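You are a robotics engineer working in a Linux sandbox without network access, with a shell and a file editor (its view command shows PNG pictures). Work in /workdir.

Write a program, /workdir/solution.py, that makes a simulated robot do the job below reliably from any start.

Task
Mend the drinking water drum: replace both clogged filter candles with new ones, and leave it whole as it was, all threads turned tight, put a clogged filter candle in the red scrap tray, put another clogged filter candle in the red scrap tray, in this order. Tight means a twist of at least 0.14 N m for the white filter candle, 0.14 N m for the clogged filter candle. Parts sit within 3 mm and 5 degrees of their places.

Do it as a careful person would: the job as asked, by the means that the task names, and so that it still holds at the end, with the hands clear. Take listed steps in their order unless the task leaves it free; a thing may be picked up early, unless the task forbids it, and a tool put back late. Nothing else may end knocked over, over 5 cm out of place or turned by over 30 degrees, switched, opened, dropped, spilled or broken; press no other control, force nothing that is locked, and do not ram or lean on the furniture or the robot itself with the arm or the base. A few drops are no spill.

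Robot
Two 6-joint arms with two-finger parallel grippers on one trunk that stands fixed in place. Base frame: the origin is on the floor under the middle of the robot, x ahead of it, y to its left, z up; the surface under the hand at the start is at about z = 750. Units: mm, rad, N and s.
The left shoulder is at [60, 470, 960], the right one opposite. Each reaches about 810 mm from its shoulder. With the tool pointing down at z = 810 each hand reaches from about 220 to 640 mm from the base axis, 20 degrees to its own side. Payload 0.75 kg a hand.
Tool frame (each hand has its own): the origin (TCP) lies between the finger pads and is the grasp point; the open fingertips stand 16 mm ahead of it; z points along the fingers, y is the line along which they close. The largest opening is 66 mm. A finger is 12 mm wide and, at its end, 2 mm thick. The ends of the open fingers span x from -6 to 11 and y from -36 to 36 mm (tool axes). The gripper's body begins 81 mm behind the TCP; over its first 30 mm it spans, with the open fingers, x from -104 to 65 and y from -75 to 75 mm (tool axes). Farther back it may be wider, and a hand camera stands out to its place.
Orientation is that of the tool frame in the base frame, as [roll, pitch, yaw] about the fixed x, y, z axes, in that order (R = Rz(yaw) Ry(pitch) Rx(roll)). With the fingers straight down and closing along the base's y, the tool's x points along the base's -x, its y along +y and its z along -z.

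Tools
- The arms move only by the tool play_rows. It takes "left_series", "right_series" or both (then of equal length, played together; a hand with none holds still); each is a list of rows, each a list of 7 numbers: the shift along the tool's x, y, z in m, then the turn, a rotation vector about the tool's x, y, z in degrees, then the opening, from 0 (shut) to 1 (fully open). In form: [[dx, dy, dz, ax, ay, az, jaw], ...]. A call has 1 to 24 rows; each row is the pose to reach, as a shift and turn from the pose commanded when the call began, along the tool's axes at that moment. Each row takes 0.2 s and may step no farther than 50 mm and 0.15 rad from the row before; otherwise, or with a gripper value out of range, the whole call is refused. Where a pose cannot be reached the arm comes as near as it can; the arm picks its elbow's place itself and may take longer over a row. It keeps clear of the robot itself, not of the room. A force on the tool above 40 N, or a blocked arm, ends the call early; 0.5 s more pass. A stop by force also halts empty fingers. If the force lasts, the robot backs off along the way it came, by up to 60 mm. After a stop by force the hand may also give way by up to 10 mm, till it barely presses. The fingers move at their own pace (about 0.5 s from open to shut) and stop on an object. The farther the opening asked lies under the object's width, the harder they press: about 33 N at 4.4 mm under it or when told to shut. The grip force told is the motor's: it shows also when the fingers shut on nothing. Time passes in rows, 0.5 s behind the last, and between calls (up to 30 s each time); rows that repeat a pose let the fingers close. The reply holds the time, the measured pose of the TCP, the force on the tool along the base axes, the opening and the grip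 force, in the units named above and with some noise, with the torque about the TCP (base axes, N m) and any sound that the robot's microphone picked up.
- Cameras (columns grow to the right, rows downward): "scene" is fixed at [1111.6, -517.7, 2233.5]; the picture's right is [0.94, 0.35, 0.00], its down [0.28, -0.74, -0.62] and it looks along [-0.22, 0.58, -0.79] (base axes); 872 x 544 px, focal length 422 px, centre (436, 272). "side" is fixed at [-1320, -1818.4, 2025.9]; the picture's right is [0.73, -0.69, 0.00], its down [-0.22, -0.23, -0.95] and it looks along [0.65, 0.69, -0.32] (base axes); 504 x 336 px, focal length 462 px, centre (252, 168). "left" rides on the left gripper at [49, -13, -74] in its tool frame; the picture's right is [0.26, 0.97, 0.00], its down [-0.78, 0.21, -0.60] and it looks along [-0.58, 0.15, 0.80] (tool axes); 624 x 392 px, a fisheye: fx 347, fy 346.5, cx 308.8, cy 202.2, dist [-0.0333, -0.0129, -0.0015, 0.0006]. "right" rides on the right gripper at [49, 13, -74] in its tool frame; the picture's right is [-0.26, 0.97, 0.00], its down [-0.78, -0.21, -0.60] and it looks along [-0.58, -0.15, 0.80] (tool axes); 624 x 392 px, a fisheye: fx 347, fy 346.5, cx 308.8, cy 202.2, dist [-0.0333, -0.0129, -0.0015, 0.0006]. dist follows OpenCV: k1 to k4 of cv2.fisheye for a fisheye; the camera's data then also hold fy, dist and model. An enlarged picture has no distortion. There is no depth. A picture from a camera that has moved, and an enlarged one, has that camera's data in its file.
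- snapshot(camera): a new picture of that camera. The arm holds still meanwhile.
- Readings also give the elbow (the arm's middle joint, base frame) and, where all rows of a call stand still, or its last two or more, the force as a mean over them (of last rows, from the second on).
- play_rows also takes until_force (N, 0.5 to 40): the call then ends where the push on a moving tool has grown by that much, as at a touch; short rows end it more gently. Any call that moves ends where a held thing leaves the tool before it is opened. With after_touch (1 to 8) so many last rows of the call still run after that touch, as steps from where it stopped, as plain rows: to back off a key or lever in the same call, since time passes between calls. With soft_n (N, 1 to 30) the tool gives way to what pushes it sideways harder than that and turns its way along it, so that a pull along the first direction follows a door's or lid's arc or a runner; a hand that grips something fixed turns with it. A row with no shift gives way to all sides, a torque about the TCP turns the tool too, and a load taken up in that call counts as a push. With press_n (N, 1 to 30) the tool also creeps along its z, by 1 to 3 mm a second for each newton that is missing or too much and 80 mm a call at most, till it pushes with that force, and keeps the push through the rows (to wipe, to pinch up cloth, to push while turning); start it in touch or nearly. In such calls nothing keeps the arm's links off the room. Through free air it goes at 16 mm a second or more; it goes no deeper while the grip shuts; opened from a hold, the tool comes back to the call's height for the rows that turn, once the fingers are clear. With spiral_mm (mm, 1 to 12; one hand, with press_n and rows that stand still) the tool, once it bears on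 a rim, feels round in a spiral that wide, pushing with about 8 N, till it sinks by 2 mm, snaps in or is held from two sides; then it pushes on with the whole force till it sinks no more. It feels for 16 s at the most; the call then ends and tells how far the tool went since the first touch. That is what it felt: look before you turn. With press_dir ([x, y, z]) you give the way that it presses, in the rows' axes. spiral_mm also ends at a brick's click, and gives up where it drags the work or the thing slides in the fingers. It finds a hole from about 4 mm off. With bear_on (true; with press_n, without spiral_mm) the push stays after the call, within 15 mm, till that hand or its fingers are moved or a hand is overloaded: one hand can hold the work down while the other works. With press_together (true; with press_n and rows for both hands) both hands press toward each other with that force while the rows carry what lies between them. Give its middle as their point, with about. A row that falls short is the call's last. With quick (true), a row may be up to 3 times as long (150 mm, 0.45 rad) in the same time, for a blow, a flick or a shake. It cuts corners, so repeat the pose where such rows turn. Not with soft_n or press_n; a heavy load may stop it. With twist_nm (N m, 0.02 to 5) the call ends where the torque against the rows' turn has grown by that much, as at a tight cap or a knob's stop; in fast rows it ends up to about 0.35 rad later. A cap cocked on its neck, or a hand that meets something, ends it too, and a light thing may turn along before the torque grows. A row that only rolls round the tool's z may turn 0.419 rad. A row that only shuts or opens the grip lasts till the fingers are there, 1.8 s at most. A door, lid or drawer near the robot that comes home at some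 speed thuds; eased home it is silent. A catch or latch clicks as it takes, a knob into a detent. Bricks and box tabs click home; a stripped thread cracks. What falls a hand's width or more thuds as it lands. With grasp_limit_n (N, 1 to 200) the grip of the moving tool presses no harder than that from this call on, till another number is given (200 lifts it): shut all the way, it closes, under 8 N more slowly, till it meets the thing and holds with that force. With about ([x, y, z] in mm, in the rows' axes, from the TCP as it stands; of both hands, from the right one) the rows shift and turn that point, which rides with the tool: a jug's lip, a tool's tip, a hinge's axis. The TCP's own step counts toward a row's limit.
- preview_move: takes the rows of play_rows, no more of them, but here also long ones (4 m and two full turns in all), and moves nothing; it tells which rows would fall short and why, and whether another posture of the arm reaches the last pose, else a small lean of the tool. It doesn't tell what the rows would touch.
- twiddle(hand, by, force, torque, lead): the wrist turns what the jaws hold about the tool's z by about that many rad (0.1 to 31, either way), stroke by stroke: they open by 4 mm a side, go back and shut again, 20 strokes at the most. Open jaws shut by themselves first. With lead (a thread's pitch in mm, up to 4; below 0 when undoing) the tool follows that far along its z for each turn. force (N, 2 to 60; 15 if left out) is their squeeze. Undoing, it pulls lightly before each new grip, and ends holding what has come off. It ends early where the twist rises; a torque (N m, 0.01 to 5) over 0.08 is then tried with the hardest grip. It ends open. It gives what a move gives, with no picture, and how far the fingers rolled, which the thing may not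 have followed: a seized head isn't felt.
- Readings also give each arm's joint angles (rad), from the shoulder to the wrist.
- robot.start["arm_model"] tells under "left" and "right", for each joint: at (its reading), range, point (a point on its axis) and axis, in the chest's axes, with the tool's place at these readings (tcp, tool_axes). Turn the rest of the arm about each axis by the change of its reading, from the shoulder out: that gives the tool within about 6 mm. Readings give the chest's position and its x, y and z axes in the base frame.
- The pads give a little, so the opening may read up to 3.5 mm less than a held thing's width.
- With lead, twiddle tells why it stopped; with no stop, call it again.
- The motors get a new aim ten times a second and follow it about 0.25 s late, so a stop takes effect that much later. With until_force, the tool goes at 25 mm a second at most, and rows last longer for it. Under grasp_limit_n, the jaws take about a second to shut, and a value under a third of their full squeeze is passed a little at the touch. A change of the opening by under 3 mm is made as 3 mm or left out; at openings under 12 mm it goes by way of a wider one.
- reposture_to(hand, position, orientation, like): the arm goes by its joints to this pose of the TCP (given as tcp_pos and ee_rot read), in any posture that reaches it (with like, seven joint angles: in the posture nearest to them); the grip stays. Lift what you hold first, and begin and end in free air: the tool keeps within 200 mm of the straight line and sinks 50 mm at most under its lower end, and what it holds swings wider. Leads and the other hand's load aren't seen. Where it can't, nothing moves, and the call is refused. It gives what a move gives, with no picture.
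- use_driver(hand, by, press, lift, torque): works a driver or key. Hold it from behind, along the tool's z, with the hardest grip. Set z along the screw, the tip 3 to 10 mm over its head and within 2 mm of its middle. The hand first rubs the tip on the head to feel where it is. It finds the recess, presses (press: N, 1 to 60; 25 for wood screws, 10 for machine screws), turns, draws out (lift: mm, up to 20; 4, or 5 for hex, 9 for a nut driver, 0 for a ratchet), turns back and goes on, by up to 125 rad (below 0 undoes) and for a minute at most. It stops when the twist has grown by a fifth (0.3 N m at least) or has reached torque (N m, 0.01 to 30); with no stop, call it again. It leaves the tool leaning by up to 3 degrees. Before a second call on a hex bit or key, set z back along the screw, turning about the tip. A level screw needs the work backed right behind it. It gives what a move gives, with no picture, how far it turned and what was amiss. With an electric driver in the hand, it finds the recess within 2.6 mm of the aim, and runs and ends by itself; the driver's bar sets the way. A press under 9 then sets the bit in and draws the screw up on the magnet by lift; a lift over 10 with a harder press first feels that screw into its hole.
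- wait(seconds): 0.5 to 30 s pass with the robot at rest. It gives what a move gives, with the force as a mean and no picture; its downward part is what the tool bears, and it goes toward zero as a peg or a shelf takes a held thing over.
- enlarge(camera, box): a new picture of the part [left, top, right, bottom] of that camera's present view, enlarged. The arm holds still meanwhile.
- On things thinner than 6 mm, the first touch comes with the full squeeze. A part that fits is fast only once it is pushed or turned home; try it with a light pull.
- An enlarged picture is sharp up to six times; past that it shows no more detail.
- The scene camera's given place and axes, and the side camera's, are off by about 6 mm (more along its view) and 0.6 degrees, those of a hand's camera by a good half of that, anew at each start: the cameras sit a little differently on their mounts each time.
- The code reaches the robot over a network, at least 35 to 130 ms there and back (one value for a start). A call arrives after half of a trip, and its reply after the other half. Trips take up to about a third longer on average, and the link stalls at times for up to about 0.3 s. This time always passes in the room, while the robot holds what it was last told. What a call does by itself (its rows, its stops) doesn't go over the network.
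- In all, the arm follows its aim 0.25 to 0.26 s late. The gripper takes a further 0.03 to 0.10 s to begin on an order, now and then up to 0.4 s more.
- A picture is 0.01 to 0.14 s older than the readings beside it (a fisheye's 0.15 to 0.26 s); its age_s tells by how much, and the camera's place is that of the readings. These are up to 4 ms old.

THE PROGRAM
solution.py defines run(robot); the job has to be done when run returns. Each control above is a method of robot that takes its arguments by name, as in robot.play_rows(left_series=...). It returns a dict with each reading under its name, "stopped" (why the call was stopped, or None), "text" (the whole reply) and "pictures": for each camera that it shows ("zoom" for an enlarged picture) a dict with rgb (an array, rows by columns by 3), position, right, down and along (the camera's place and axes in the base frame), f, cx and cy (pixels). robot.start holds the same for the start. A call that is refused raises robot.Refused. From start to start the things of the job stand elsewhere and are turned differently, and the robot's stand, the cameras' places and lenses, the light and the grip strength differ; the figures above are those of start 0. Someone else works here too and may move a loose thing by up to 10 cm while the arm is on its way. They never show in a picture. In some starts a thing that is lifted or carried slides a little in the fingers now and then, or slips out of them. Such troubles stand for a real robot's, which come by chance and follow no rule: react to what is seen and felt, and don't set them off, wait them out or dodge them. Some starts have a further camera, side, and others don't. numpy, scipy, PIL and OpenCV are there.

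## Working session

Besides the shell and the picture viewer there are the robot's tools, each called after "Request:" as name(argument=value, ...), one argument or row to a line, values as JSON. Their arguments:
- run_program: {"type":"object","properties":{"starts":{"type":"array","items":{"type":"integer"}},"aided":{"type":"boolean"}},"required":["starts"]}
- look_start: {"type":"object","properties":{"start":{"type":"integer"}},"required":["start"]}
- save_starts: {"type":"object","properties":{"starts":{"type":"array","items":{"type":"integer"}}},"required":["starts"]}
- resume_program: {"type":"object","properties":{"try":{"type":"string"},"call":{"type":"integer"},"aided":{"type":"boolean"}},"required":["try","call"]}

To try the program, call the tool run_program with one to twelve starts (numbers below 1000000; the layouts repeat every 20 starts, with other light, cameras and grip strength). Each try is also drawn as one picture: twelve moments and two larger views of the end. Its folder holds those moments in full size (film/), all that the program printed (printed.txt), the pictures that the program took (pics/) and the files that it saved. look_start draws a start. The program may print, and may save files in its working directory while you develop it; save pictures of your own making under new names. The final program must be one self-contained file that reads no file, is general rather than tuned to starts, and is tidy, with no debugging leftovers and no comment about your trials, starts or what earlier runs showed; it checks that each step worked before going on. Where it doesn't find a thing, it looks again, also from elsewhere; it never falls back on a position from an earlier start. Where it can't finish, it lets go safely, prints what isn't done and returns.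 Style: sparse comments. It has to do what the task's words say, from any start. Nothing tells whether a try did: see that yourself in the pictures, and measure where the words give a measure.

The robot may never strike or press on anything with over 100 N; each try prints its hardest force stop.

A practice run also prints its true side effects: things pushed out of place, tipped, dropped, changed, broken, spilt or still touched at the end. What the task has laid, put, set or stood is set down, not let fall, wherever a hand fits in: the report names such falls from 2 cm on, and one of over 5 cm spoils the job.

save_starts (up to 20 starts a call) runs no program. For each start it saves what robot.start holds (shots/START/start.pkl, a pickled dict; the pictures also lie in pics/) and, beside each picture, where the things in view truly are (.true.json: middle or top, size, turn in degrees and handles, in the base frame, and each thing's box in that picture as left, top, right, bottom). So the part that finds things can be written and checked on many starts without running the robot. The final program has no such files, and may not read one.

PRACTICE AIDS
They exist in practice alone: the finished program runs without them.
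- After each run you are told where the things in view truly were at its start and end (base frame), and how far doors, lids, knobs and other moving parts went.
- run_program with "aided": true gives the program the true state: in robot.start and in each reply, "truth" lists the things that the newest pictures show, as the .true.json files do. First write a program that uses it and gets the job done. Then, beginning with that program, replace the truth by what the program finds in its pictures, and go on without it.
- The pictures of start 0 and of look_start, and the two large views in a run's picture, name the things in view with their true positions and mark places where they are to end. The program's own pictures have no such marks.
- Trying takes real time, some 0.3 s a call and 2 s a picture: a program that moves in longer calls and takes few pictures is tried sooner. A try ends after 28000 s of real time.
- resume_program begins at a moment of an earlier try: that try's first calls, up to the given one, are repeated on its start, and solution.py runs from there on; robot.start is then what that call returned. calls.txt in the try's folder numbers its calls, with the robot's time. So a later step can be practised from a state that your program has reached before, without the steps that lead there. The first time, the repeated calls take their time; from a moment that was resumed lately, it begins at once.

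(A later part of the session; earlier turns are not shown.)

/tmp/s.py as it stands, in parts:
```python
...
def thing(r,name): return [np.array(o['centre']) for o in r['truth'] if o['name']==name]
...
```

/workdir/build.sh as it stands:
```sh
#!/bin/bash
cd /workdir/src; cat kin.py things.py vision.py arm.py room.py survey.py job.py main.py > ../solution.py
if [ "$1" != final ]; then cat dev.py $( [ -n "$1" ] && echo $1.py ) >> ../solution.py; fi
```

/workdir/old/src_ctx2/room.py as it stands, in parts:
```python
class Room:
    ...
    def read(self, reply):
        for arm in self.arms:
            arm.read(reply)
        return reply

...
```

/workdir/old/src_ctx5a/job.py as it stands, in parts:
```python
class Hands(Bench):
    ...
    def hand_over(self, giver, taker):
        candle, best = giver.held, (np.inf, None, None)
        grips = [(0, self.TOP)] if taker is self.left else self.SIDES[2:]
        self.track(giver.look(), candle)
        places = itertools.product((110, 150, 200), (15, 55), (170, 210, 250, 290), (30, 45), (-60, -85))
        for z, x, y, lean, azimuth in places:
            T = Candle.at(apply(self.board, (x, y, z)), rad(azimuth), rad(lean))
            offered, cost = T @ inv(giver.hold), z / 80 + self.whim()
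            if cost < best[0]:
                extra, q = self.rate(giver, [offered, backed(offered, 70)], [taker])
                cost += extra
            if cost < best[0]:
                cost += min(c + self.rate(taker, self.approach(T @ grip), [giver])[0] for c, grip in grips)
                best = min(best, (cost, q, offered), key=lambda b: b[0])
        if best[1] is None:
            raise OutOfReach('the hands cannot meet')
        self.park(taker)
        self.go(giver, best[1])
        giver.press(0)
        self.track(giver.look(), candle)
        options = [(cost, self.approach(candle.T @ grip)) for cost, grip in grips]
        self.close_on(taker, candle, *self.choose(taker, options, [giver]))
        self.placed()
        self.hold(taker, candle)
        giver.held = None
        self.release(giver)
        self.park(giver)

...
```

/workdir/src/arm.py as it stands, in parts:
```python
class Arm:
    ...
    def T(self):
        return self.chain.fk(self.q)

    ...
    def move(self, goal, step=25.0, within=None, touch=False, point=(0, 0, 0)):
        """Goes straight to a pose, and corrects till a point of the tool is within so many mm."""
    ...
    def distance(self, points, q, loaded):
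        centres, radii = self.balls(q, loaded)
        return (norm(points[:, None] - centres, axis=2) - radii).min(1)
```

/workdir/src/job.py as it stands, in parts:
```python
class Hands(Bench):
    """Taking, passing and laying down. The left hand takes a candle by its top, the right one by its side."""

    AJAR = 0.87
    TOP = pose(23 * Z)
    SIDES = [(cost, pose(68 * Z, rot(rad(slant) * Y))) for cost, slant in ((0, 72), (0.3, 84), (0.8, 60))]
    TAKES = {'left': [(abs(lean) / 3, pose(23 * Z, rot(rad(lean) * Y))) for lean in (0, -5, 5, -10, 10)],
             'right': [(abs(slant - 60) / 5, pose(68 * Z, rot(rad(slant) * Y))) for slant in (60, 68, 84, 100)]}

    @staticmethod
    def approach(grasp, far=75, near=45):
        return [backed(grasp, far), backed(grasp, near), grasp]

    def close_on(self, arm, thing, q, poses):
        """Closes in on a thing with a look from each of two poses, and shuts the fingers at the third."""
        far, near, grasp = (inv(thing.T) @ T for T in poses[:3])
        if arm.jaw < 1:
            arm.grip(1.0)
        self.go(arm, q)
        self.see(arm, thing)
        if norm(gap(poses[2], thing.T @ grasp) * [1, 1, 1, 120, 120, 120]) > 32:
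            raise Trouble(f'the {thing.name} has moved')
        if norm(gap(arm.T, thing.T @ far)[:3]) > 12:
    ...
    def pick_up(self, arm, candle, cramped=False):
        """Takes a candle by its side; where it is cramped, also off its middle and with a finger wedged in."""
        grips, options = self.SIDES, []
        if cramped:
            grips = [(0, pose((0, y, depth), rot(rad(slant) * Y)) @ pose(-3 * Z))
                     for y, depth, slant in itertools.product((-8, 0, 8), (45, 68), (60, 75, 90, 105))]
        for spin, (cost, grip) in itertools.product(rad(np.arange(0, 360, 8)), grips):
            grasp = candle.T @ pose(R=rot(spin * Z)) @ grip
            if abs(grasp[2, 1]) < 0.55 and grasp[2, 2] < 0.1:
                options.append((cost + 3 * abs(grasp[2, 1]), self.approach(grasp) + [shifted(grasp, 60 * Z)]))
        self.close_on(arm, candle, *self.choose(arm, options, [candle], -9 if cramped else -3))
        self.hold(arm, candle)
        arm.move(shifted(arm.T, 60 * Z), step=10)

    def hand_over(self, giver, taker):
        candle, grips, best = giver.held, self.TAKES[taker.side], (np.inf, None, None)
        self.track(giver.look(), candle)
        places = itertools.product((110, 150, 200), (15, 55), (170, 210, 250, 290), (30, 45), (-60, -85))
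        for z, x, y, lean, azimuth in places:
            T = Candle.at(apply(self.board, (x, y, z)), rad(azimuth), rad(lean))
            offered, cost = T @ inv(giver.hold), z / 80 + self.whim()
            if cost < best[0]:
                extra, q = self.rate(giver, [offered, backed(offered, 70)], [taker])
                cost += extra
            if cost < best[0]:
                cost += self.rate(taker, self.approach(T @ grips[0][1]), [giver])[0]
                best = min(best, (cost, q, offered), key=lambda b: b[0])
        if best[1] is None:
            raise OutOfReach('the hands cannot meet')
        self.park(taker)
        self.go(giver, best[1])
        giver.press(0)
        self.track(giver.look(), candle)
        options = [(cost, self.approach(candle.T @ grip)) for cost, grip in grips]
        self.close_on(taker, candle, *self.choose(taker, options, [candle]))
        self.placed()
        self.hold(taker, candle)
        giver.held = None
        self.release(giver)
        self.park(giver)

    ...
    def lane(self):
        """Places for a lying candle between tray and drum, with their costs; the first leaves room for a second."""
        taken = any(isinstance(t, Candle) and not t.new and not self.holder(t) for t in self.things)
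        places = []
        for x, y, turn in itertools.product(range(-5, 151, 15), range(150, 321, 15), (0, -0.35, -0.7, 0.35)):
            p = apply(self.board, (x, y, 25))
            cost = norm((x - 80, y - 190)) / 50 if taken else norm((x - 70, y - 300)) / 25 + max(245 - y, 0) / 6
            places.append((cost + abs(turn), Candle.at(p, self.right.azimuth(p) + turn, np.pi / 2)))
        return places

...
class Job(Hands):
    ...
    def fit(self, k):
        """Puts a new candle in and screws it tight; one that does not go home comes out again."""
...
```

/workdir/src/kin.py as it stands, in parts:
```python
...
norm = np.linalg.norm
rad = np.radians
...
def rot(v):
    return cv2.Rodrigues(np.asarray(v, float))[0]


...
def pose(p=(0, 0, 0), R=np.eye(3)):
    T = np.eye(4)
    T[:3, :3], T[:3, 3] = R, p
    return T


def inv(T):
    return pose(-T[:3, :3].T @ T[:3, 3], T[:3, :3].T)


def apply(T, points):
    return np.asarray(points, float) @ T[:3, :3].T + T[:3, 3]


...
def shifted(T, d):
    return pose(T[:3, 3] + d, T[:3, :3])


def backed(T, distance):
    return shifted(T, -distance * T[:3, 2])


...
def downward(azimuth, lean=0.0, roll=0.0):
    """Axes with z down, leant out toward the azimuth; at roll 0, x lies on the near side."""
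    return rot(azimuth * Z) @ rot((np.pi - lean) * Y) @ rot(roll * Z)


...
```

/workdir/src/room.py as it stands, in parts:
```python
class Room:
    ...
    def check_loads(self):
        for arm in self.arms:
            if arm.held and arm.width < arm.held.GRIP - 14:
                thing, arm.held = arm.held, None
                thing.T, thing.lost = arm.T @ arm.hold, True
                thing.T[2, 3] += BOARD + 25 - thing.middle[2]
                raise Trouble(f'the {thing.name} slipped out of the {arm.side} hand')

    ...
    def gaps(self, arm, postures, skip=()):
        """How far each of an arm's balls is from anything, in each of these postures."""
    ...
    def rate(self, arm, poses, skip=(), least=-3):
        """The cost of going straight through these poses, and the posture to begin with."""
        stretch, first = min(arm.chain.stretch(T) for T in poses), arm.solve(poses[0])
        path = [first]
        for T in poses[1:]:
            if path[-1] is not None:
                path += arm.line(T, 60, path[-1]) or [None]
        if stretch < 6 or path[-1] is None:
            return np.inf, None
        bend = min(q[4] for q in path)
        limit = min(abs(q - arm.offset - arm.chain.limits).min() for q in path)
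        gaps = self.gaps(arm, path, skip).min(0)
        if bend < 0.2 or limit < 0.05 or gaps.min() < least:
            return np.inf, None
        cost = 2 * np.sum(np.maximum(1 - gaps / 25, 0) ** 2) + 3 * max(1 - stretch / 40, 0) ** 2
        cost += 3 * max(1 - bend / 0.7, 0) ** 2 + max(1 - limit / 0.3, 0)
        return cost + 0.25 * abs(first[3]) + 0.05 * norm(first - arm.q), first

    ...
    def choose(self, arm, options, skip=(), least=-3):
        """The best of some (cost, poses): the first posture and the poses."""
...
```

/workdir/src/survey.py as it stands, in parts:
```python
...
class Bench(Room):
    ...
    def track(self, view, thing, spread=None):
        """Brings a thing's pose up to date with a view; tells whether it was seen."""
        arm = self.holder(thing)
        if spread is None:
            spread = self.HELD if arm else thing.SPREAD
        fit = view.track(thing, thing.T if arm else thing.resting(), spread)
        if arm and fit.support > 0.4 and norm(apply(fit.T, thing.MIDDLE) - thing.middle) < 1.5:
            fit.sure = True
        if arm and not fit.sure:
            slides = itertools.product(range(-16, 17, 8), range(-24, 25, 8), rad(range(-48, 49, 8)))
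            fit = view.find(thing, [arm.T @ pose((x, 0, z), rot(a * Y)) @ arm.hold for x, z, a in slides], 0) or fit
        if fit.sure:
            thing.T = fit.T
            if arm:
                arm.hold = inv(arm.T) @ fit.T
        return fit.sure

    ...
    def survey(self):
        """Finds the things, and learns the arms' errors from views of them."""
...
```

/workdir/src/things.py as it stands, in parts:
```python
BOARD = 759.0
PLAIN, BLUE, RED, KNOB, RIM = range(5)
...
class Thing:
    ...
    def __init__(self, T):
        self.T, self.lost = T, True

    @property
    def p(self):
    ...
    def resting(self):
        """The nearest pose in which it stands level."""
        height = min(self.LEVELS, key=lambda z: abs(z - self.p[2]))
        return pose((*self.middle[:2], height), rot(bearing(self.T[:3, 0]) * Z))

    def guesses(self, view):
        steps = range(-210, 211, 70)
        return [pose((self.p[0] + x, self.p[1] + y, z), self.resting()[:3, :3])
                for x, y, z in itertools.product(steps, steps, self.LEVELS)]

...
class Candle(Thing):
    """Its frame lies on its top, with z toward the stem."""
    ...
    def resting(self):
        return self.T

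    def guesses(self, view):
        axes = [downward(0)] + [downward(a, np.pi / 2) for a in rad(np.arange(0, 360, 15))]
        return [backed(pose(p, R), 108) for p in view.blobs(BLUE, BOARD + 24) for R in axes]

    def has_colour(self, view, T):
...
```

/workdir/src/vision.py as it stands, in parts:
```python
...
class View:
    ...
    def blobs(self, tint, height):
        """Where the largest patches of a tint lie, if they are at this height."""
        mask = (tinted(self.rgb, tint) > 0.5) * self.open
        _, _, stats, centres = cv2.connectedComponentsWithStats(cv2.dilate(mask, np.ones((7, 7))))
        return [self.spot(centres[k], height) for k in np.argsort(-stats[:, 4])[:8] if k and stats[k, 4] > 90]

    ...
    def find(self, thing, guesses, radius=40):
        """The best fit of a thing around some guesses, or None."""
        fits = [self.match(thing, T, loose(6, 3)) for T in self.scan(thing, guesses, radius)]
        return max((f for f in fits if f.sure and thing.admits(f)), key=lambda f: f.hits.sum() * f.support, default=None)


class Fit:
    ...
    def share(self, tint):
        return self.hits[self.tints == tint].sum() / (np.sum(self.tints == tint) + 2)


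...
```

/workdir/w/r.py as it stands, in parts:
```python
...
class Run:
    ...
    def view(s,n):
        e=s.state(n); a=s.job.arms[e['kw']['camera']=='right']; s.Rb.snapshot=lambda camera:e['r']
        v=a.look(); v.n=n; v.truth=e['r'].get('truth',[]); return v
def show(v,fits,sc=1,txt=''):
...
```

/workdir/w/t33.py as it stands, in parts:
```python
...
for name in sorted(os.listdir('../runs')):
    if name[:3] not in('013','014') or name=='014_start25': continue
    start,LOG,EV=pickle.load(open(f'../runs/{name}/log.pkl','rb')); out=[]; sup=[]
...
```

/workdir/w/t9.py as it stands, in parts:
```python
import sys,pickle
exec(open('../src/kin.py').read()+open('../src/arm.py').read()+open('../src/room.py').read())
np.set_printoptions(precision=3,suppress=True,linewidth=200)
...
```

View /workdir/w/o.png

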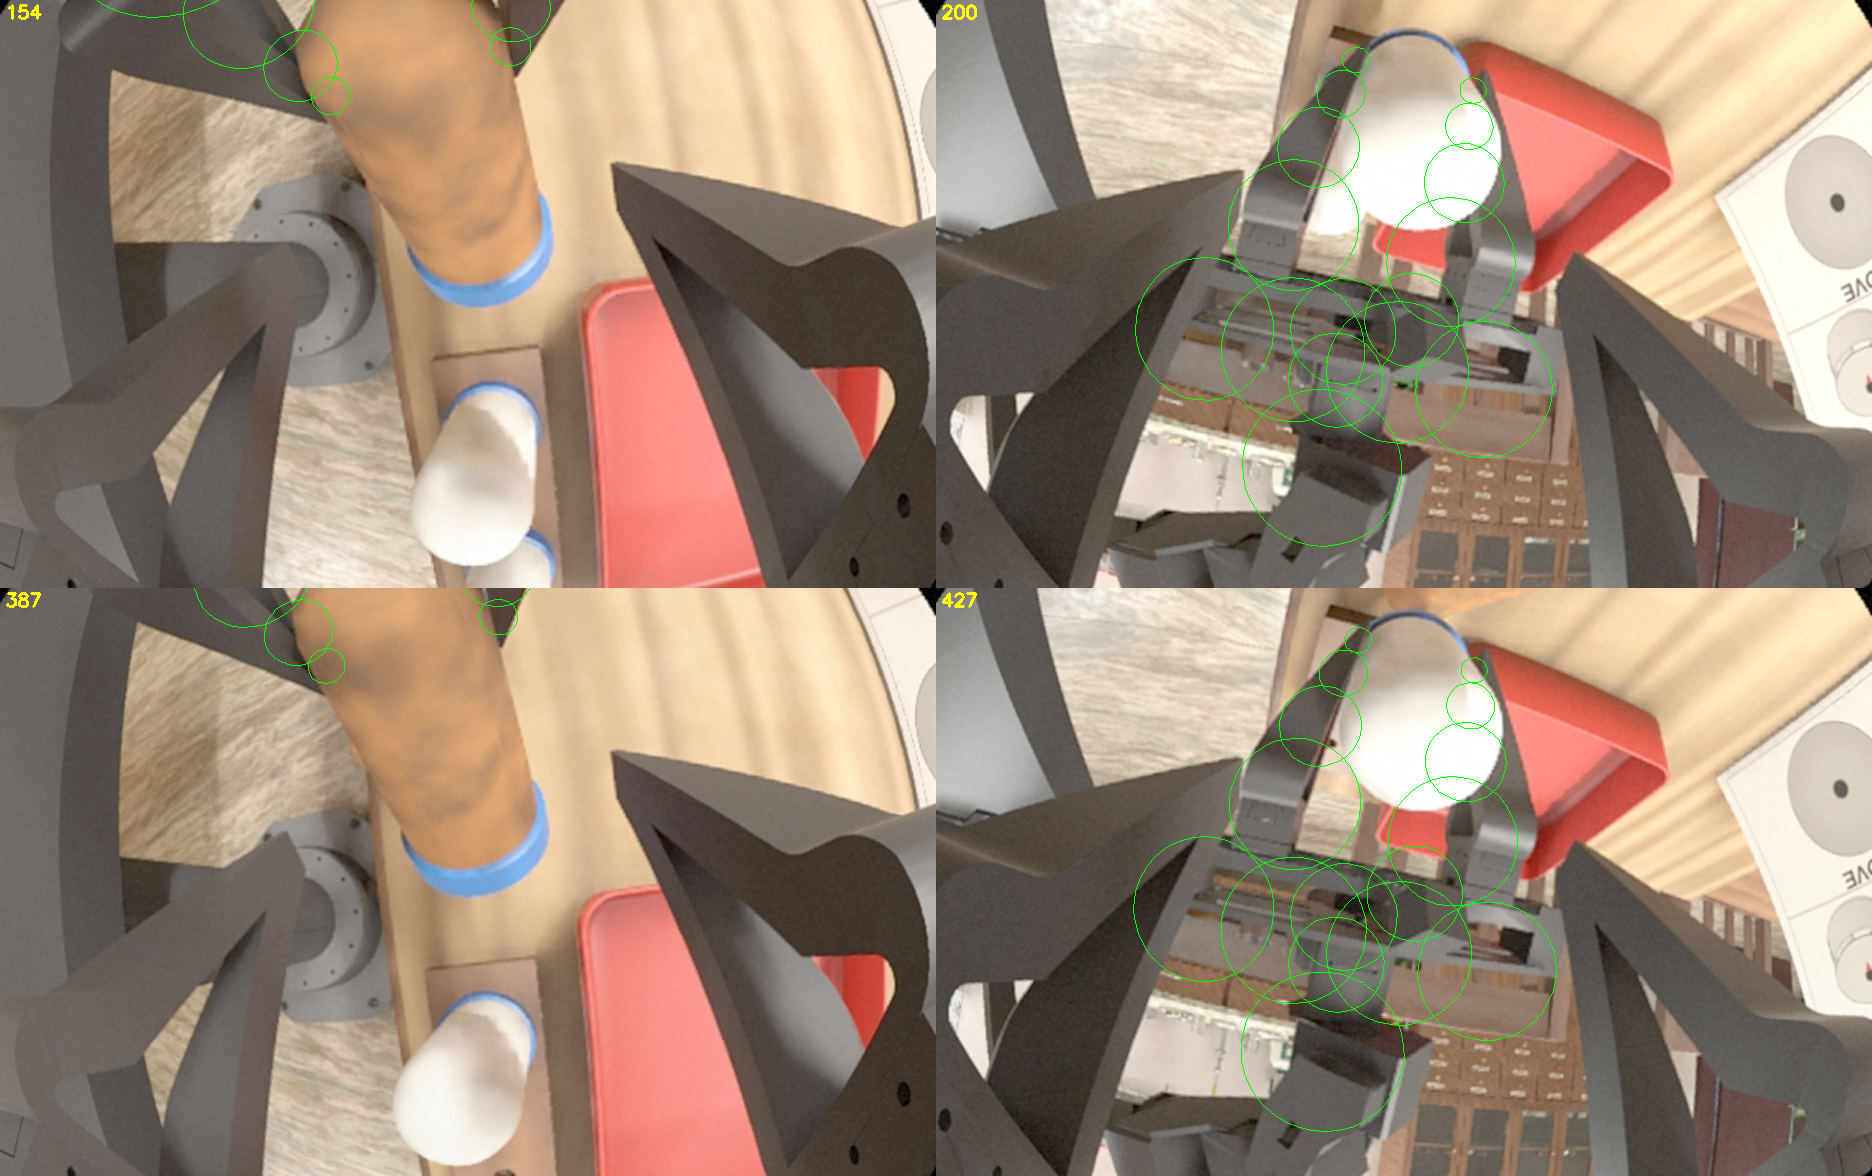

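```bash
cd /workdir && python - <<'E'
def sub(f,a,b,n=1):
    s=open(f).read(); assert s.count(a)==1,(f,a,s.count(a)); open(f,'w').write(s.replace(a,b))
J='src/job.py'
sub('src/room.py',"""        cost += 3 * max(1 - bend / 0.7, 0) ** 2 + max(1 - limit / 0.3, 0)
""","""        cost += 3 * max(1 - bend / 0.7, 0) ** 2 + max(1 - limit / 0.3, 0) + 2 * max(-3 - gaps.min(), 0)
""")
sub(J,"self.choose(taker, options, [candle]))","self.choose(taker, options, [candle], least=-11))")
s=open(J).read()
a=s.index("    SIDES = ["); b=s.index("    @staticmethod\n    def approach")
s=s[:a]+'''
    @staticmethod
    def grip(depth, slant, aside=0):
        return pose((0, aside, depth), rot(rad(slant) * Y))

'''+s[b:]
open(J,'w').write(s)
sub(J,"""        grips, options = self.SIDES, []
        if cramped:
            grips = [(0, pose((0, y, depth), rot(rad(slant) * Y)) @ pose(-3 * Z))
                     for y, depth, slant in itertools.product((-8, 0, 8), (45, 68), (60, 75, 90, 105))]
""","""        slants, options = ((0, 72), (0.3, 84), (0.4, 66), (0.8, 60)), []
        grips = [(cost, self.grip(72 if candle.new else 68, slant)) for cost, slant in slants]
        if cramped:
            grips = [(0, backed(self.grip(*way), 3)) for way in itertools.product((45, 68), (60, 75, 90, 105), (-8, 0, 8))]
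""")
sub(J,"""        candle, grips, best = giver.held, self.TAKES[taker.side], (np.inf, None, None)
""","""        candle, best = giver.held, (np.inf, None, None)
        if taker is self.left:
            grips = [(abs(lean) / 3, self.grip(23, lean)) for lean in (0, -5, 5, -10, 10)]
        else:
            grips = [((slant + depth - 128) / 4, self.grip(depth, slant))
                     for slant, depth in itertools.product((60, 68, 84, 100), (68, 76))]
""")
sub(J,"""            places.append((cost + abs(turn), Candle.at""","""            cost += max(80 - self.tray.distance(apply(inv(self.tray.T), [p]))[0], 0) / 8
            places.append((cost + abs(turn), Candle.at""")
E
sed -n 1,16p src/job.py; ./build.sh; cd w; for p in "19 2" "5 10"; do for n in $p; do (timeout 280 python fake.py $n 2>&1 | tail -3) & done; wait; done; for n in 19 2 5 10; do grep -A0 "plan" fake_$n.txt | awk '{$1=""; print}' | sed 's/\[[^]]*\]//' | uniq | tr -d '\n' | cut -c1-1500; echo; done
```

```text
class Hands(Bench):
    """Taking, passing and laying down. The left hand takes a candle by its top, the right one by its side."""

    AJAR = 0.87
    TOP = pose(23 * Z)

    @staticmethod
    def grip(depth, slant, aside=0):
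        return pose((0, aside, depth), rot(rad(slant) * Y))

    @staticmethod
    def approach(grasp, far=75, near=45):
        return [backed(grasp, far), backed(grasp, near), grasp]

Done.
2 t 815 calls 521 {'new0': [0, 0], 'new1': [1, 0]} {'lid': [0.0, -0.0, 210.0], 'clogged0': [4.0, 43.0, 25.0], 'clogged1': [-4.0, -43.0, 25.0]}
Done.
19 t 811 calls 516 {'new0': [0, np.float64(2.220446049250313e-16)], 'new1': [1, 0]} {'lid': [0.0, -0.0, 210.0], 'clogged0': [4.0, 43.0, 25.0], 'clogged1': [4.0, -43.0, 25.0]}
Done.
10 t 829 calls 535 {'new0': [0, 0], 'new1': [1, 0]} {'lid': [-0.0, 0.0, 210.0], 'clogged0': [4.0, 43.0, 25.0], 'clogged1': [-4.0, -43.0, 25.0]}
Done.
5 t 820 calls 518 {'new0': [0, 0], 'new1': [1, 0]} {'lid': [0.0, -0.0, 210.0], 'clogged0': [4.0, 43.0, 25.0], 'clogged1': [4.0, -43.0, 25.0]}
  [ 307. 335. 1178.] [ 0.22 -0.12 -0.97]  [ 367. -301. 1108.] [ 0. -0. -1.]  [ 422. 44. 1021.] [ 0.31 -0.37 -0.87]  [700. 531. 804.] [ 0.51 -0.13 -0.85]  [ 481. 363. 1082.] [ 0.01 -0. -1. ]  [530. 300. 890.] [ 0. -0. -1.]  [530. 300. 891.] [ 0. -0. -1.]  [530. 300. 893.] [ 0. -0. -1.]  [530. 300. 894.] [ 0. -0. -1.]  [530. 300. 896.] [ 0. -0. -1.]  [530. 300. 889.] [ 0. 0. -1.]  [451. 26. 902.] [-0.05 0.61 -0.79]  [425. 61. 847.] [ 0.17 0.41 -0.9 ]  [ 435. -185. 878.] [ 0.85 0.18 -0.5 ]  [448. 49. 941.] [ 0.04 -0.5 -0.87]  [530. 300. 890.] [ 0. 0. -1.]  [530. 300. 896.] [ 0. -0. -1.]  [530. 300. 894.] [ 0. -0. -1.]  [530. 300. 892.] [ 0. -0. -1.]  [530. 300. 891.] [ 0. -0. -1.]  [530. 400. 890.] [ 0. -0. -1.]  [530. 400. 891.] [ 0. -0. -1.]  [530. 400. 893.] [ 0. -0. -1.]  [530. 400. 894.] [ 0. -0. -1.]  [530. 400. 896.] [ 0. -0. -1.]  [530. 400. 889.] [-0. 0. -1.]  [451. 26. 902.] [-0.05 0.61 -0.79]  [463. 11. 849.] [ 0.24 0.29 -0.93]  [435. -95. 878.] [ 0.81 -0.3 -0.5 ]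  [448. 48. 941.] [ 0.04 -0.5 -0.87]  [530. 400. 890.] [ 0. 0. -1.]  [530. 400. 896.] [ 0. -0. -1.]  [530. 400. 894.] [ 0. -0. -1.]  [530. 400. 892.] [ 0. -0. -1.]  [530. 400. 891.] [ 0. -0. -1.]  [ 481. 363. 1082.] [ 0.01 -0. -1. ]  [525. 350. 954.] [ 0.53 0.05 -0.85]  [ 532. -179. 976.] [-0.04 0.36 -0.93]  [481. 31. 840.] [ 0.26 0.31 -0.91]  [ 557. -174. 852.] [ 0.4 -0.08 -0.91]  [ 532. -179. 976.] [-0.04 0.36 -0.93]  [437. 90. 840.] [ 0.35 0.37 -0.86]  [550. -97. 849.] [ 0.49 0.1 -0.87]

  [ 308. 334. 1178.] [ 0.22 -0.12 -0.97]  [ 368. -300. 1108.] [ 0. 0. -1.]  [ 412. 42. 1121.] [ 0.05 0.68 -0.74]  [ 527. -1. 1015.] [ 0.4 -0.55 -0.74]  [701. 432. 804.] [ 0.48 -0.22 -0.85]  [ 485. 271. 1082.] [ 0.01 0. -1. ]  [530. 200. 890.] [ 0. -0. -1.]  [530. 200. 891.] [ 0. -0. -1.]  [530. 200. 893.] [ 0. -0. -1.]  [530. 200. 894.] [ 0. -0. -1.]  [530. 200. 896.] [ 0. -0. -1.]  [530. 200. 889.] [ 0. 0. -1.]  [452. -73. 862.] [-0.31 0.53 -0.79]  [448. 1. 849.] [ 0.24 0.29 -0.93]  [ 435. -285. 878.] [ 0.85 0.18 -0.5 ]  [441. -54. 901.] [ 0.25 -0.43 -0.87]  [530. 201. 890.] [ 0. 0. -1.]  [530. 200. 896.] [ 0. -0. -1.]  [530. 200. 894.] [ 0. -0. -1.]  [530. 200. 892.] [ 0. -0. -1.]  [530. 200. 891.] [ 0. -0. -1.]  [530. 300. 890.] [ 0. -0. -1.]  [530. 300. 891.] [ 0. -0. -1.]  [530. 300. 893.] [ 0. -0. -1.]  [530. 300. 894.] [ 0. -0. -1.]  [530. 300. 896.] [ 0. -0. -1.]  [530. 300. 889.] [ 0. 0. -1.]  [452. -74. 862.] [-0.31 0.53 -0.79]  [507. -57. 849.] [ 0.28 0.25 -0.93]  [ 435. -195. 878.] [ 0.76 -0.41 -0.5 ]  [447. -44. 895.] [ 0.06 -0.7 -0.71]  [530. 300. 890.] [-0. 0. -1.]  [530. 300. 896.] [ 0. -0. -1.]  [530. 300. 894.] [ 0. -0. -1.]  [530. 300. 892.] [ 0. -0. -1.]  [530. 300. 891.] [ 0. -0. -1.]  [ 485. 271. 1082.] [ 0.01 0. -1. ]  [525. 250. 954.] [ 0.53 -0.03 -0.85]  [ 550.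 -290. 976.] [-0.16 0.33 -0.93]  [526. -39. 840.] [ 0.23 0.21 -0.95]  [ 556. -275. 855.] [ 0.3 -0.06 -0.95]  [ 550. -290. 976.] [-0.16 0.33 -0.93]  [465. 21. 840.] [ 0.26 0.31 -0.91]  [ 557. -19

  [ 307. 334. 1178.] [ 0.22 -0.12 -0.97]  [ 368. -301. 1109.] [ 0. 0. -1.]  [ 391. -159. 1125.] [-0.14 0.3 -0.94]  [ 480. 42. 1067.] [ 0.38 -0.34 -0.86]  [651. 531. 804.] [ 0.39 -0.11 -0.91]  [ 431. 363. 1082.] [ 0. -0. -1.]  [480. 300. 890.] [ 0. -0. -1.]  [480. 300. 891.] [ 0. -0. -1.]  [480. 300. 893.] [ 0. -0. -1.]  [480. 300. 894.] [ 0. -0. -1.]  [480. 300. 896.] [ 0. -0. -1.]  [480. 300. 889.] [ 0. 0. -1.]  [402. 27. 862.] [-0.31 0.53 -0.79]  [371. 84. 849.] [ 0.18 0.33 -0.93]  [ 385. -185. 878.] [ 0.53 0.68 -0.5 ]  [391. 46. 901.] [ 0.25 -0.43 -0.87]  [480. 300. 890.] [-0. 0. -1.]  [480. 300. 896.] [ 0. -0. -1.]  [480. 300. 894.] [ 0. -0. -1.]  [480. 300. 892.] [ 0. -0. -1.]  [480. 300. 891.] [ 0. -0. -1.]  [480. 400. 890.] [ 0. -0. -1.]  [480. 400. 891.] [ 0. -0. -1.]  [480. 400. 893.] [ 0. -0. -1.]  [480. 400. 894.] [ 0. -0. -1.]  [480. 400. 896.] [ 0. -0. -1.]  [480. 400. 889.] [-0. 0. -1.]  [402. 27. 862.] [-0.31 0.53 -0.79]  [429. 40. 849.] [ 0.22 0.3 -0.93]  [385. -95. 878.] [ 0.62 -0.6 -0.5 ]  [398. 48. 941.] [ 0.04 -0.5 -0.87]  [480. 400. 890.] [ 0. 0. -1.]  [480. 400. 896.] [ 0. -0. -1.]  [480. 400. 894.] [ 0. -0. -1.]  [480. 400. 892.] [ 0. -0. -1.]  [480. 400. 891.] [ 0. -0. -1.]  [ 431. 363. 1082.] [ 0. -0. -1.]  [476. 350. 954.] [ 0.4 0.04 -0.91]  [ 483. -165. 980.] [ 0. 0. -1.]  [445. 62. 840.] [ 0.14 0.4 -0.9 ]  [ 507. -174. 852.] [ 0.4 -0.08 -0.91]  [ 483. -165. 980.] [ 0. 0. -1.]  [384. 107. 840.] [ 0.24 0.44 -0.87]  [501. -97. 849.] [ 0.49 0.1 -0.87]

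  [ 307. 335. 1177.] [ 0.22 -0.12 -0.97]  [ 368. -301. 1109.] [ 0. 0. -1.]  [ 389. -36. 1127.] [ 0.29 0.38 -0.88]  [700. 333. 803.] [ 0.53 -0.36 -0.77]  [ 428. 220. 1037.] [ 0.4 -0.27 -0.88]  [530. 200. 890.] [ 0. -0. -1.]  [501. 123. 890.] [ 0. -0. -1.]  [501. 123. 891.] [ 0. -0. -1.]  [501. 123. 893.] [ 0. -0. -1.]  [501. 123. 894.] [ 0. -0. -1.]  [501. 123. 896.] [ 0. -0. -1.]  [501. 123. 888.] [-0. 0. -1.]  [453. -53. 862.] [-0.31 0.53 -0.79]  [492. -53. 849.] [ 0.27 0.26 -0.93]  [ 435. -385. 878.] [ 0.7 0.51 -0.5 ]  [448. -64. 895.] [ 0.06 -0.7 -0.71]  [501. 123. 890.] [-0. 0. -1.]  [501. 123. 896.] [ 0. -0. -1.]  [501. 123. 894.] [ 0. -0. -1.]  [501. 123. 892.] [ 0. -0. -1.]  [501. 123. 891.] [ 0. -0. -1.]  [501. 223. 890.] [ 0. -0. -1.]  [530. 200. 890.] [ 0. -0. -1.]  [530. 200. 891.] [ 0. -0. -1.]  [530. 200. 893.] [ 0. -0. -1.]  [530. 200. 894.] [ 0. -0. -1.]  [530. 200. 896.] [ 0. -0. -1.]  [530. 200. 889.] [-0. 0. -1.]  [451. -96. 864.] [-0.03 0.39 -0.92]  [ 505. -156. 849.] [ 0.31 0.22 -0.93]  [ 435. -295. 878.] [ 0.76 -0.41 -0.5 ]  [448. -64. 895.] [ 0.06 -0.7 -0.71]  [530. 200. 889.] [ 0. -0. -1.]  [530. 200. 896.] [ 0. -0. -1.]  [530. 200. 894.] [ 0. -0. -1.]  [530. 200. 892.] [ 0. -0. -1.]  [530. 200. 891.] [ 0. -0. -1.]  [ 456. 201. 1064.] [ 0.21 -0.14 -0.97]  [525. 151. 954.] [ 0.52 -0.11 -0.85]  [ 524. -348. 980.] [ 0. -0. -1.]  [ 527. -140. 840.] [ 0.25 0.18 -0.95]  [ 556. -375. 855.] [ 0.3 -0.06 -0.95]  [ 524. -323. 980.] [ 0. -0. -1.]  [511. -34. 840.] 
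```

```bash
cd /workdir; grep -H "left the tool" runs/01[345]*/log.txt | cut -c1-170; cd w; cat t33.py; sed -i "s/not in('013','014')/not in('013','014','015')/" t33.py; timeout 550 python t33.py 015 2>&1 | cut -c1-220 | tail -50
```

```text
runs/013_start10/log.txt:#694 t995.3 go.jump r 0 [530.7, -259.0, 982.0] q [ 0.43  0.49  1.13 -0.02  1.41  0.2 ] F [3.2, 3.2, 5.3] Mz -0.03 w 0.0 stops so far: 2, the hard
runs/015_start33/log.txt:#617 t1095.0 pick_up.move r 7 [443.1, -139.0, 834.5] q [ 0.7   0.59  1.49  0.05  0.93 -0.01] F [1.9, 1.5, 0.6] tw 0.03 w 0.0 stopped in row 7 (ri
runs/015_start37/log.txt:#662 t1164.4 pick_up.move r 7 [452.8, -33.8, 837.1] q [ 0.84  0.72  1.26  0.01  0.81 -0.01] F [-2.7, -3.7, -0.4] tw -0.09 w 0.0 stopped in row 7 
runs/015_start38/log.txt:#638 t1111.8 lay.go r 6 [531.3, -45.9, 896.4] q [ 0.74  0.82  0.89 -0.03  1.03 -0.05] F [11.9, 8.4, 2.4] tw -0.02 w 0.0 stopped in row 5 (right h
from r import *
for name in sorted(os.listdir('../runs')):
    if name[:3] not in('013','014') or name=='014_start25': continue
    start,LOG,EV=pickle.load(open(f'../runs/{name}/log.pkl','rb')); out=[]; sup=[]
    for e in EV:
        if e['kind']!='track': continue
        st=LOG[e['n']-1]
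        if not any(a['held']==e['tag'] for a in st['arms'].values()): continue
        d=gap(e['prior'],e['T']); ang=np.degrees(np.arccos(min(1,e['prior'][:3,2]@e['T'][:3,2])))
        m=apply(e['T'],60*Z*(e['tag']!='lid'))-apply(e['prior'],60*Z*(e['tag']!='lid'))
        sup.append(round(e['support'],2))
        if norm(m)>3.5 or ang>3 or e['support']<0.58: out.append(f"#{e['n']} {e['tag']} {st['who'][-3]} {norm(m):.1f}mm {ang:.1f}deg s{e['support']:.2f}")
    print(name,len(sup),min(sup),out)
013_start0 41 0.56 ['#116 clogged0 fetch 5.6mm 2.2deg s0.81', '#125 clogged0 close_on 7.0mm 0.3deg s0.84', '#169 new0 close_on 5.5mm 0.5deg s0.73', '#319 clogged1 fetch 4.3mm 1.0deg s0.86', '#326 clogged1 close_on 6.1mm 
013_start1 37 0.35 ['#119 clogged0 close_on 8.1mm 0.8deg s0.83', '#121 clogged0 close_on 4.7mm 0.3deg s0.90', '#135 clogged0 lay_aside 3.5mm 1.0deg s0.85', '#399 clogged1 close_on 7.2mm 0.7deg s0.82', '#401 clogged1 clos
013_start10 38 0.61 ['#127 clogged0 fetch 11.6mm 5.2deg s0.76', '#135 clogged0 close_on 9.0mm 9.8deg s0.86', '#469 clogged1 fetch 9.3mm 1.3deg s0.75', '#478 clogged1 close_on 5.8mm 6.8deg s0.78', '#490 clogged1 lay_aside
013_start19 39 0.64 ['#133 clogged0 close_on 3.8mm 0.4deg s0.85', '#322 clogged1 fetch 3.7mm 0.3deg s0.86']
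013_start2 51 0.1 ['#127 clogged0 close_on 4.0mm 1.0deg s0.84', '#129 clogged0 close_on 4.0mm 1.0deg s0.86', '#169 new0 fetch 1.0mm 3.1deg s0.87', '#178 new0 close_on 8.8mm 0.7deg s0.72', '#180 new0 close_on 7.5mm 0.3deg
013_start8 42 0.63 ['#125 clogged0 fetch 3.5mm 2.7deg s0.79', '#131 clogged0 close_on 9.3mm 6.3deg s0.84', '#179 new0 close_on 4.1mm 0.3deg s0.74', '#199 new0 put_in 4.0mm 3.0deg s0.78', '#322 clogged1 fetch 5.0mm 1.0deg
014_start20 39 0.54 ['#213 new0 put_in 0.3mm 0.1deg s0.55', '#220 new0 put_in 0.1mm 0.1deg s0.55', '#222 new0 put_in 0.1mm 0.1deg s0.54', '#224 new0 put_in 0.4mm 0.7deg s0.55']
014_start21 41 0.64 ['#145 clogged0 close_on 4.4mm 0.7deg s0.82', '#185 new0 close_on 5.1mm 0.7deg s0.69', '#531 clogged1 close_on 4.5mm 0.5deg s0.77', '#571 new1 close_on 5.3mm 0.7deg s0.69']
014_start22 2 0.79 []
014_start26 38 0.7 []
014_start27 16 0.63 ['#140 clogged0 close_on 5.0mm 0.5deg s0.85', '#190 new0 close_on 5.5mm 0.4deg s0.66']
014_start30 44 0.54 ['#168 clogged0 lay_aside 4.4mm 0.7deg s0.85', '#193 new0 fetch 7.6mm 2.0deg s0.86', '#209 new0 put_in 0.1mm 0.0deg s0.54', '#594 new1 put_in 1.8mm 4.1deg s0.68', '#824 clogged0 scrap 0.5mm 4.5deg s0.
014_start31 40 0.5 ['#142 clogged0 fetch 4.9mm 0.3deg s0.85', '#216 new0 put_in 0.3mm 0.3deg s0.54', '#218 new0 put_in 0.1mm 0.0deg s0.54', '#225 new0 put_in 0.1mm 0.1deg s0.54', '#230 new0 put_in 0.0mm 0.0deg s0.52', '#
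014_start32 41 0.62 ['#145 clogged0 close_on 5.4mm 0.8deg s0.84', '#482 clogged1 close_on 5.0mm 0.6deg s0.82', '#498 clogged1 lay_aside 2.5mm 4.0deg s0.76', '#705 clogged1 scrap 3.1mm 6.5deg s0.80']
014_start39 2 0.72 ['#55 lid carry_lid 6.9mm 0.2deg s0.76']
015_start22 34 0.41 ['#155 clogged0 fetch 4.7mm 0.5deg s0.69', '#225 new0 put_in 1.3mm 0.8deg s0.41', '#227 new0 put_in 0.3mm 0.5deg s0.55', '#229 new0 put_in 0.2mm 0.2deg s0.57', '#452 clogged1 fetch 4.0mm 3.0deg s0.72'
015_start23 42 0.59 ['#155 clogged0 fetch 3.2mm 3.2deg s0.79', '#200 new0 fetch 1.9mm 3.3deg s0.79']
015_start25 20 0.75 ['#138 clogged0 fetch 7.2mm 0.7deg s0.83', '#181 new0 fetch 0.4mm 3.4deg s0.87']
015_start27 40 0.63 ['#464 new1 close_on 3.6mm 0.1deg s0.69']
015_start31 43 0.48 ['#161 clogged0 close_on 4.1mm 0.6deg s0.78', '#216 new0 put_in 0.5mm 0.3deg s0.53', '#223 new0 put_in 0.2mm 0.1deg s0.52', '#230 new0 put_in 0.0mm 0.0deg s0.52', '#234 new0 put_in 0.1mm 0.0deg s0.52'
015_start33 43 0.52 ['#219 new0 put_in 0.7mm 0.3deg s0.55', '#222 new0 put_in 0.9mm 0.6deg s0.52', '#227 new0 put_in 0.4mm 0.3deg s0.55', '#229 new0 put_in 0.3mm 0.2deg s0.55', '#234 new0 put_in 0.0mm 0.0deg s0.55', '#23
015_start34 41 0.6 ['#443 clogged1 close_on 3.5mm 1.4deg s0.76', '#485 new1 close_on 3.7mm 1.2deg s0.74']
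015_start35 38 0.58 ['#174 clogged0 close_on 3.7mm 0.2deg s0.83', '#230 new0 put_in 0.2mm 0.2deg s0.58', '#417 clogged1 fetch 11.6mm 0.3deg s0.84', '#426 clogged1 close_on 4.1mm 0.7deg s0.84']
015_start36 41 0.61 ['#144 clogged0 fetch 3.7mm 0.6deg s0.82']
015_start37 42 0.6 ['#415 clogged1 fetch 9.0mm 1.0deg s0.72', '#684 clogged1 scrap 0.5mm 3.7deg s0.88']
015_start38 44 0.57 ['#218 new0 put_in 0.1mm 0.1deg s0.57', '#407 clogged1 close_on 3.6mm 0.5deg s0.79', '#443 new1 fetch 1.4mm 3.0deg s0.83']
015_start39 39 0.53 ['#200 new0 close_on 3.6mm 1.0deg s0.60', '#213 new0 put_in 0.2mm 0.2deg s0.53']
```

```bash
cd /workdir/w; cat > t46.py <<'E'
from r import *
from PIL import Image
ims=[]
for name,ns in (('015_start22',(225,227)),('015_start31',(216,234)),('015_start33',(222,)),('015_start39',(213,))):
    R=Run(name); j=R.job
    for n in ns:
        v=R.view(n); c=j.left.held
        f=v.track(c,c.T,j.HELD); d=v.track(j.drum,j.drum.resting(),j.drum.SPREAD)
        print(name,n,f.support,len(f.hits),f.share(BLUE),f.share(PLAIN),(f.tints==BLUE).sum(),d.support)
        ims.append(show(v,[f,d],1))
Image.fromarray(np.vstack([np.hstack(ims[k:k+2]) for k in (0,2,4)])).save('o.png')
E
python t46.py
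```

```text
015_start22 225 0.41460276 130 0.3802676662322014 0.4672026104397244 60 0.6818955
015_start22 227 0.5529628 128 0.3213774773382371 0.7896792275565011 60 0.70214754
015_start31 216 0.52950054 119 0.24143382041685044 0.8570110758797067 60 0.75288564
015_start31 234 0.5203754 121 0.25126977120676347 0.8182491726345487 60 0.7566489
015_start33 222 0.5181766 128 0.2900841728089348 0.7564742046853771 61 0.75787395
015_start39 213 0.5313744 129 0.526808500289917 0.5664137688235961 62 0.76760316
```

View /workdir/w/o.png

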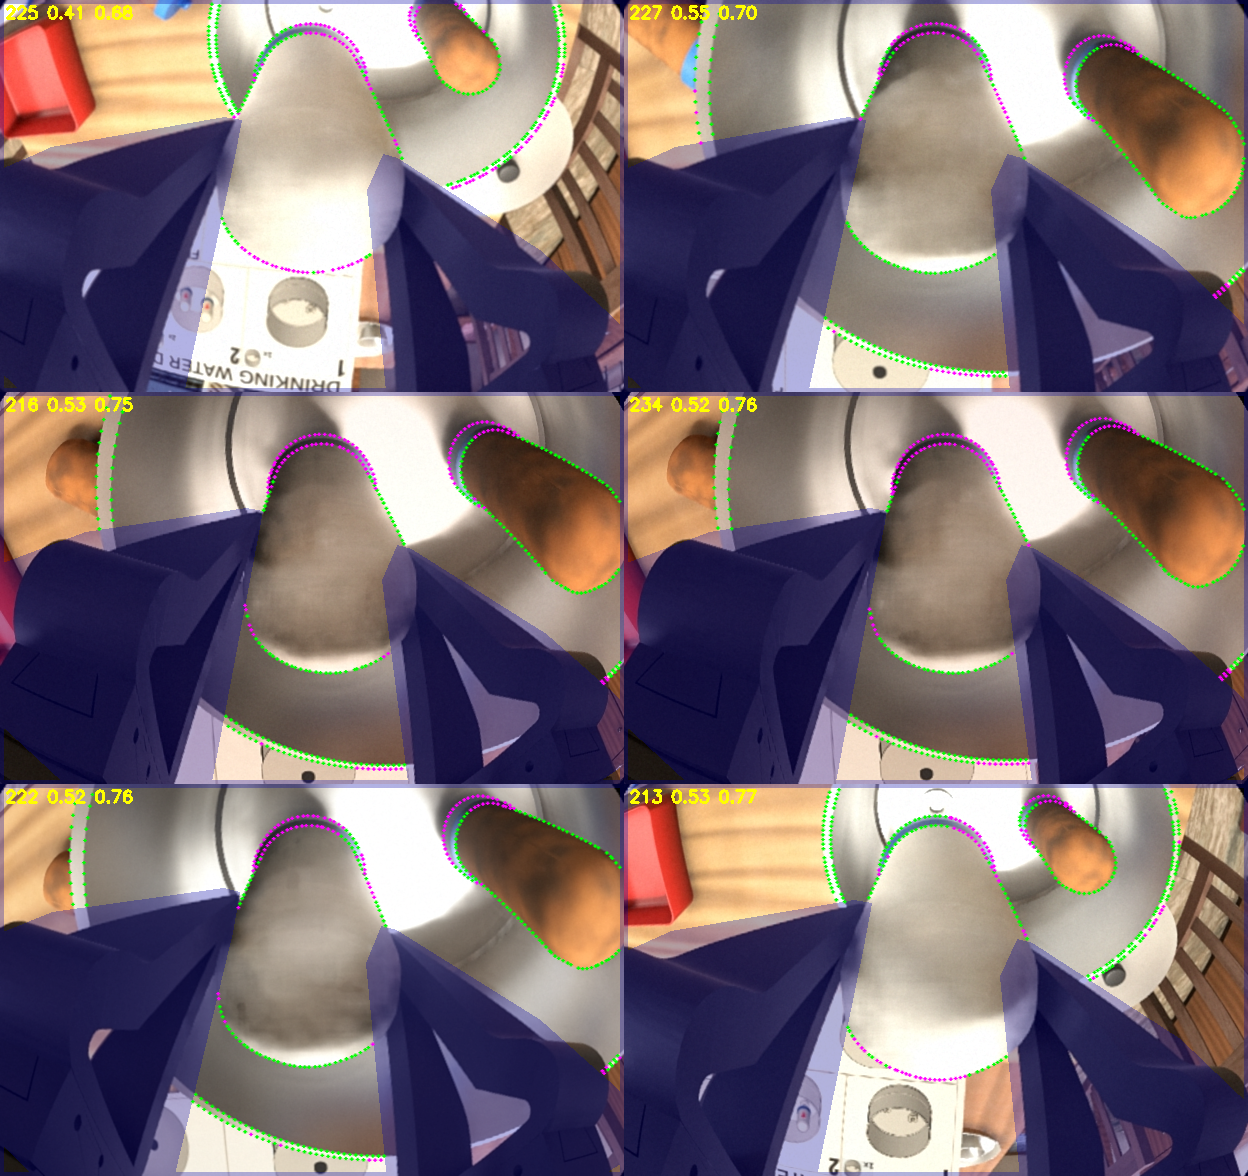

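```bash
cd /workdir && python - <<'E'
def sub(f,a,b,n=1):
    s=open(f).read(); assert s.count(a)==1,(f,a,s.count(a)); open(f,'w').write(s.replace(a,b))
J='src/job.py'
sub('src/survey.py',"fit.support > 0.4 and norm(apply(fit.T, thing.MIDDLE) - thing.middle) < 1.5","fit.support > 0.32 and norm(apply(fit.T, thing.MIDDLE) - thing.middle) < 2")
sub('src/things.py',"""        self.T, self.lost = T, True

    @property""","""        self.T, self.lost, self.fallen = T, True, False

    @property""")
sub('src/things.py',"""        axes = [downward(0)] + [downward(a, np.pi / 2) for a in rad(np.arange(0, 360, 15))]
        return [backed(pose(p, R), 108) for p in view.blobs(BLUE, BOARD + 24) for R in axes]
""","""        \"\"\"Poses with the collar at a blue patch: standing or lying, and after a fall also propped up.\"\"\"
        ways = [(24, 0), (24, 90)] + [(28, 65), (50, 90), (70, 115)] * self.fallen
        return [backed(pose(p, downward(a, rad(lean))), 108) for height, lean in ways
                for p in view.blobs(BLUE, BOARD + height) for a in rad(range(0, 360, 15) if lean else [0])]
""")
sub('src/room.py',"thing.T, thing.lost = arm.T @ arm.hold, True","thing.T, thing.lost, thing.fallen = arm.T @ arm.hold, True, True")
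sub(J,"arm.move(shifted(arm.T, 60 * Z), step=10)","arm.move(shifted(arm.T, 60 * Z), step=10, within=15)")
E
cd w; cat > t47.py <<'E'
from r import *
for name in ('015_start33','015_start37','015_start38'):
    R=Run(name); j=R.job
    ev=[e for e in R.EV if e['kind']=='find' and e['tag'].startswith('clog')]
    for e in ev:
        v=R.view(e['n']); c=R.T[e['tag']]
        for c.fallen in (False,True):
            t=time.time(); g=c.guesses(v); f=v.find(c,g)
            print(name,e['n'],len(g),f and (round(f.support,2),apply(f.T,63.5*Z).round(1),f.T[:3,2].round(2)),round(time.time()-t,1),[o['centre'] for o in v.truth if 'clog' in o['name']])
E
python t47.py
```

```text
015_start33 626 50 (np.float32(0.75), array([ 448.7, -134.5,  786. ]), array([ 0.75,  0.66, -0.01])) 2.7 [[456.0, -137.0, 784.0], [410.0, -36.0, 784.0]]
015_start33 626 194 (np.float32(0.75), array([ 448.7, -134.5,  786. ]), array([ 0.75,  0.66, -0.01])) 6.7 [[456.0, -137.0, 784.0], [410.0, -36.0, 784.0]]
015_start37 670 50 (np.float32(0.76), array([444.7, -42. , 786.8]), array([ 0.68,  0.73, -0.03])) 2.9 [[449.0, -42.0, 783.0], [409.0, 46.0, 784.0]]
015_start37 670 194 (np.float32(0.76), array([444.7, -42. , 786.8]), array([ 0.68,  0.73, -0.03])) 7.0 [[449.0, -42.0, 783.0], [409.0, 46.0, 784.0]]
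015_start38 646 50 (np.float32(0.71), array([549.5, -26.5, 787. ]), array([0.68, 0.73, 0.  ])) 2.9 [[546.0, -24.0, 784.0], [464.0, 14.0, 783.0]]
015_start38 646 194 (np.float32(0.71), array([549.5, -26.5, 787. ]), array([0.68, 0.73, 0.  ])) 6.9 [[546.0, -24.0, 784.0], [464.0, 14.0, 783.0]]
```

```bash
cd /workdir && ./build.sh && cp -r src old/src_ctx5c && cd w && (timeout 280 python fake.py 7 2>&1 | tail -2) & (cd /workdir/w; sleep 2; timeout 280 python fake.py 1 470=slip,10,10,1 2>&1 | tail -3); wait
```

```text
Done.
7 t 806 calls 512 {'new0': [0, 0], 'new1': [1, 0]} {'lid': [0.0, -0.0, 210.0], 'clogged0': [4.0, 43.0, 25.0], 'clogged1': [4.0, -43.0, 25.0]}
Done.
1 t 848 calls 536 {'new0': [0, np.float64(1.1102230246251565e-16)], 'new1': [1, 0]} {'lid': [0.0, -0.0, 210.0], 'clogged0': [-3.0, -43.0, 25.0], 'clogged1': [4.0, 43.0, 25.0]}
```

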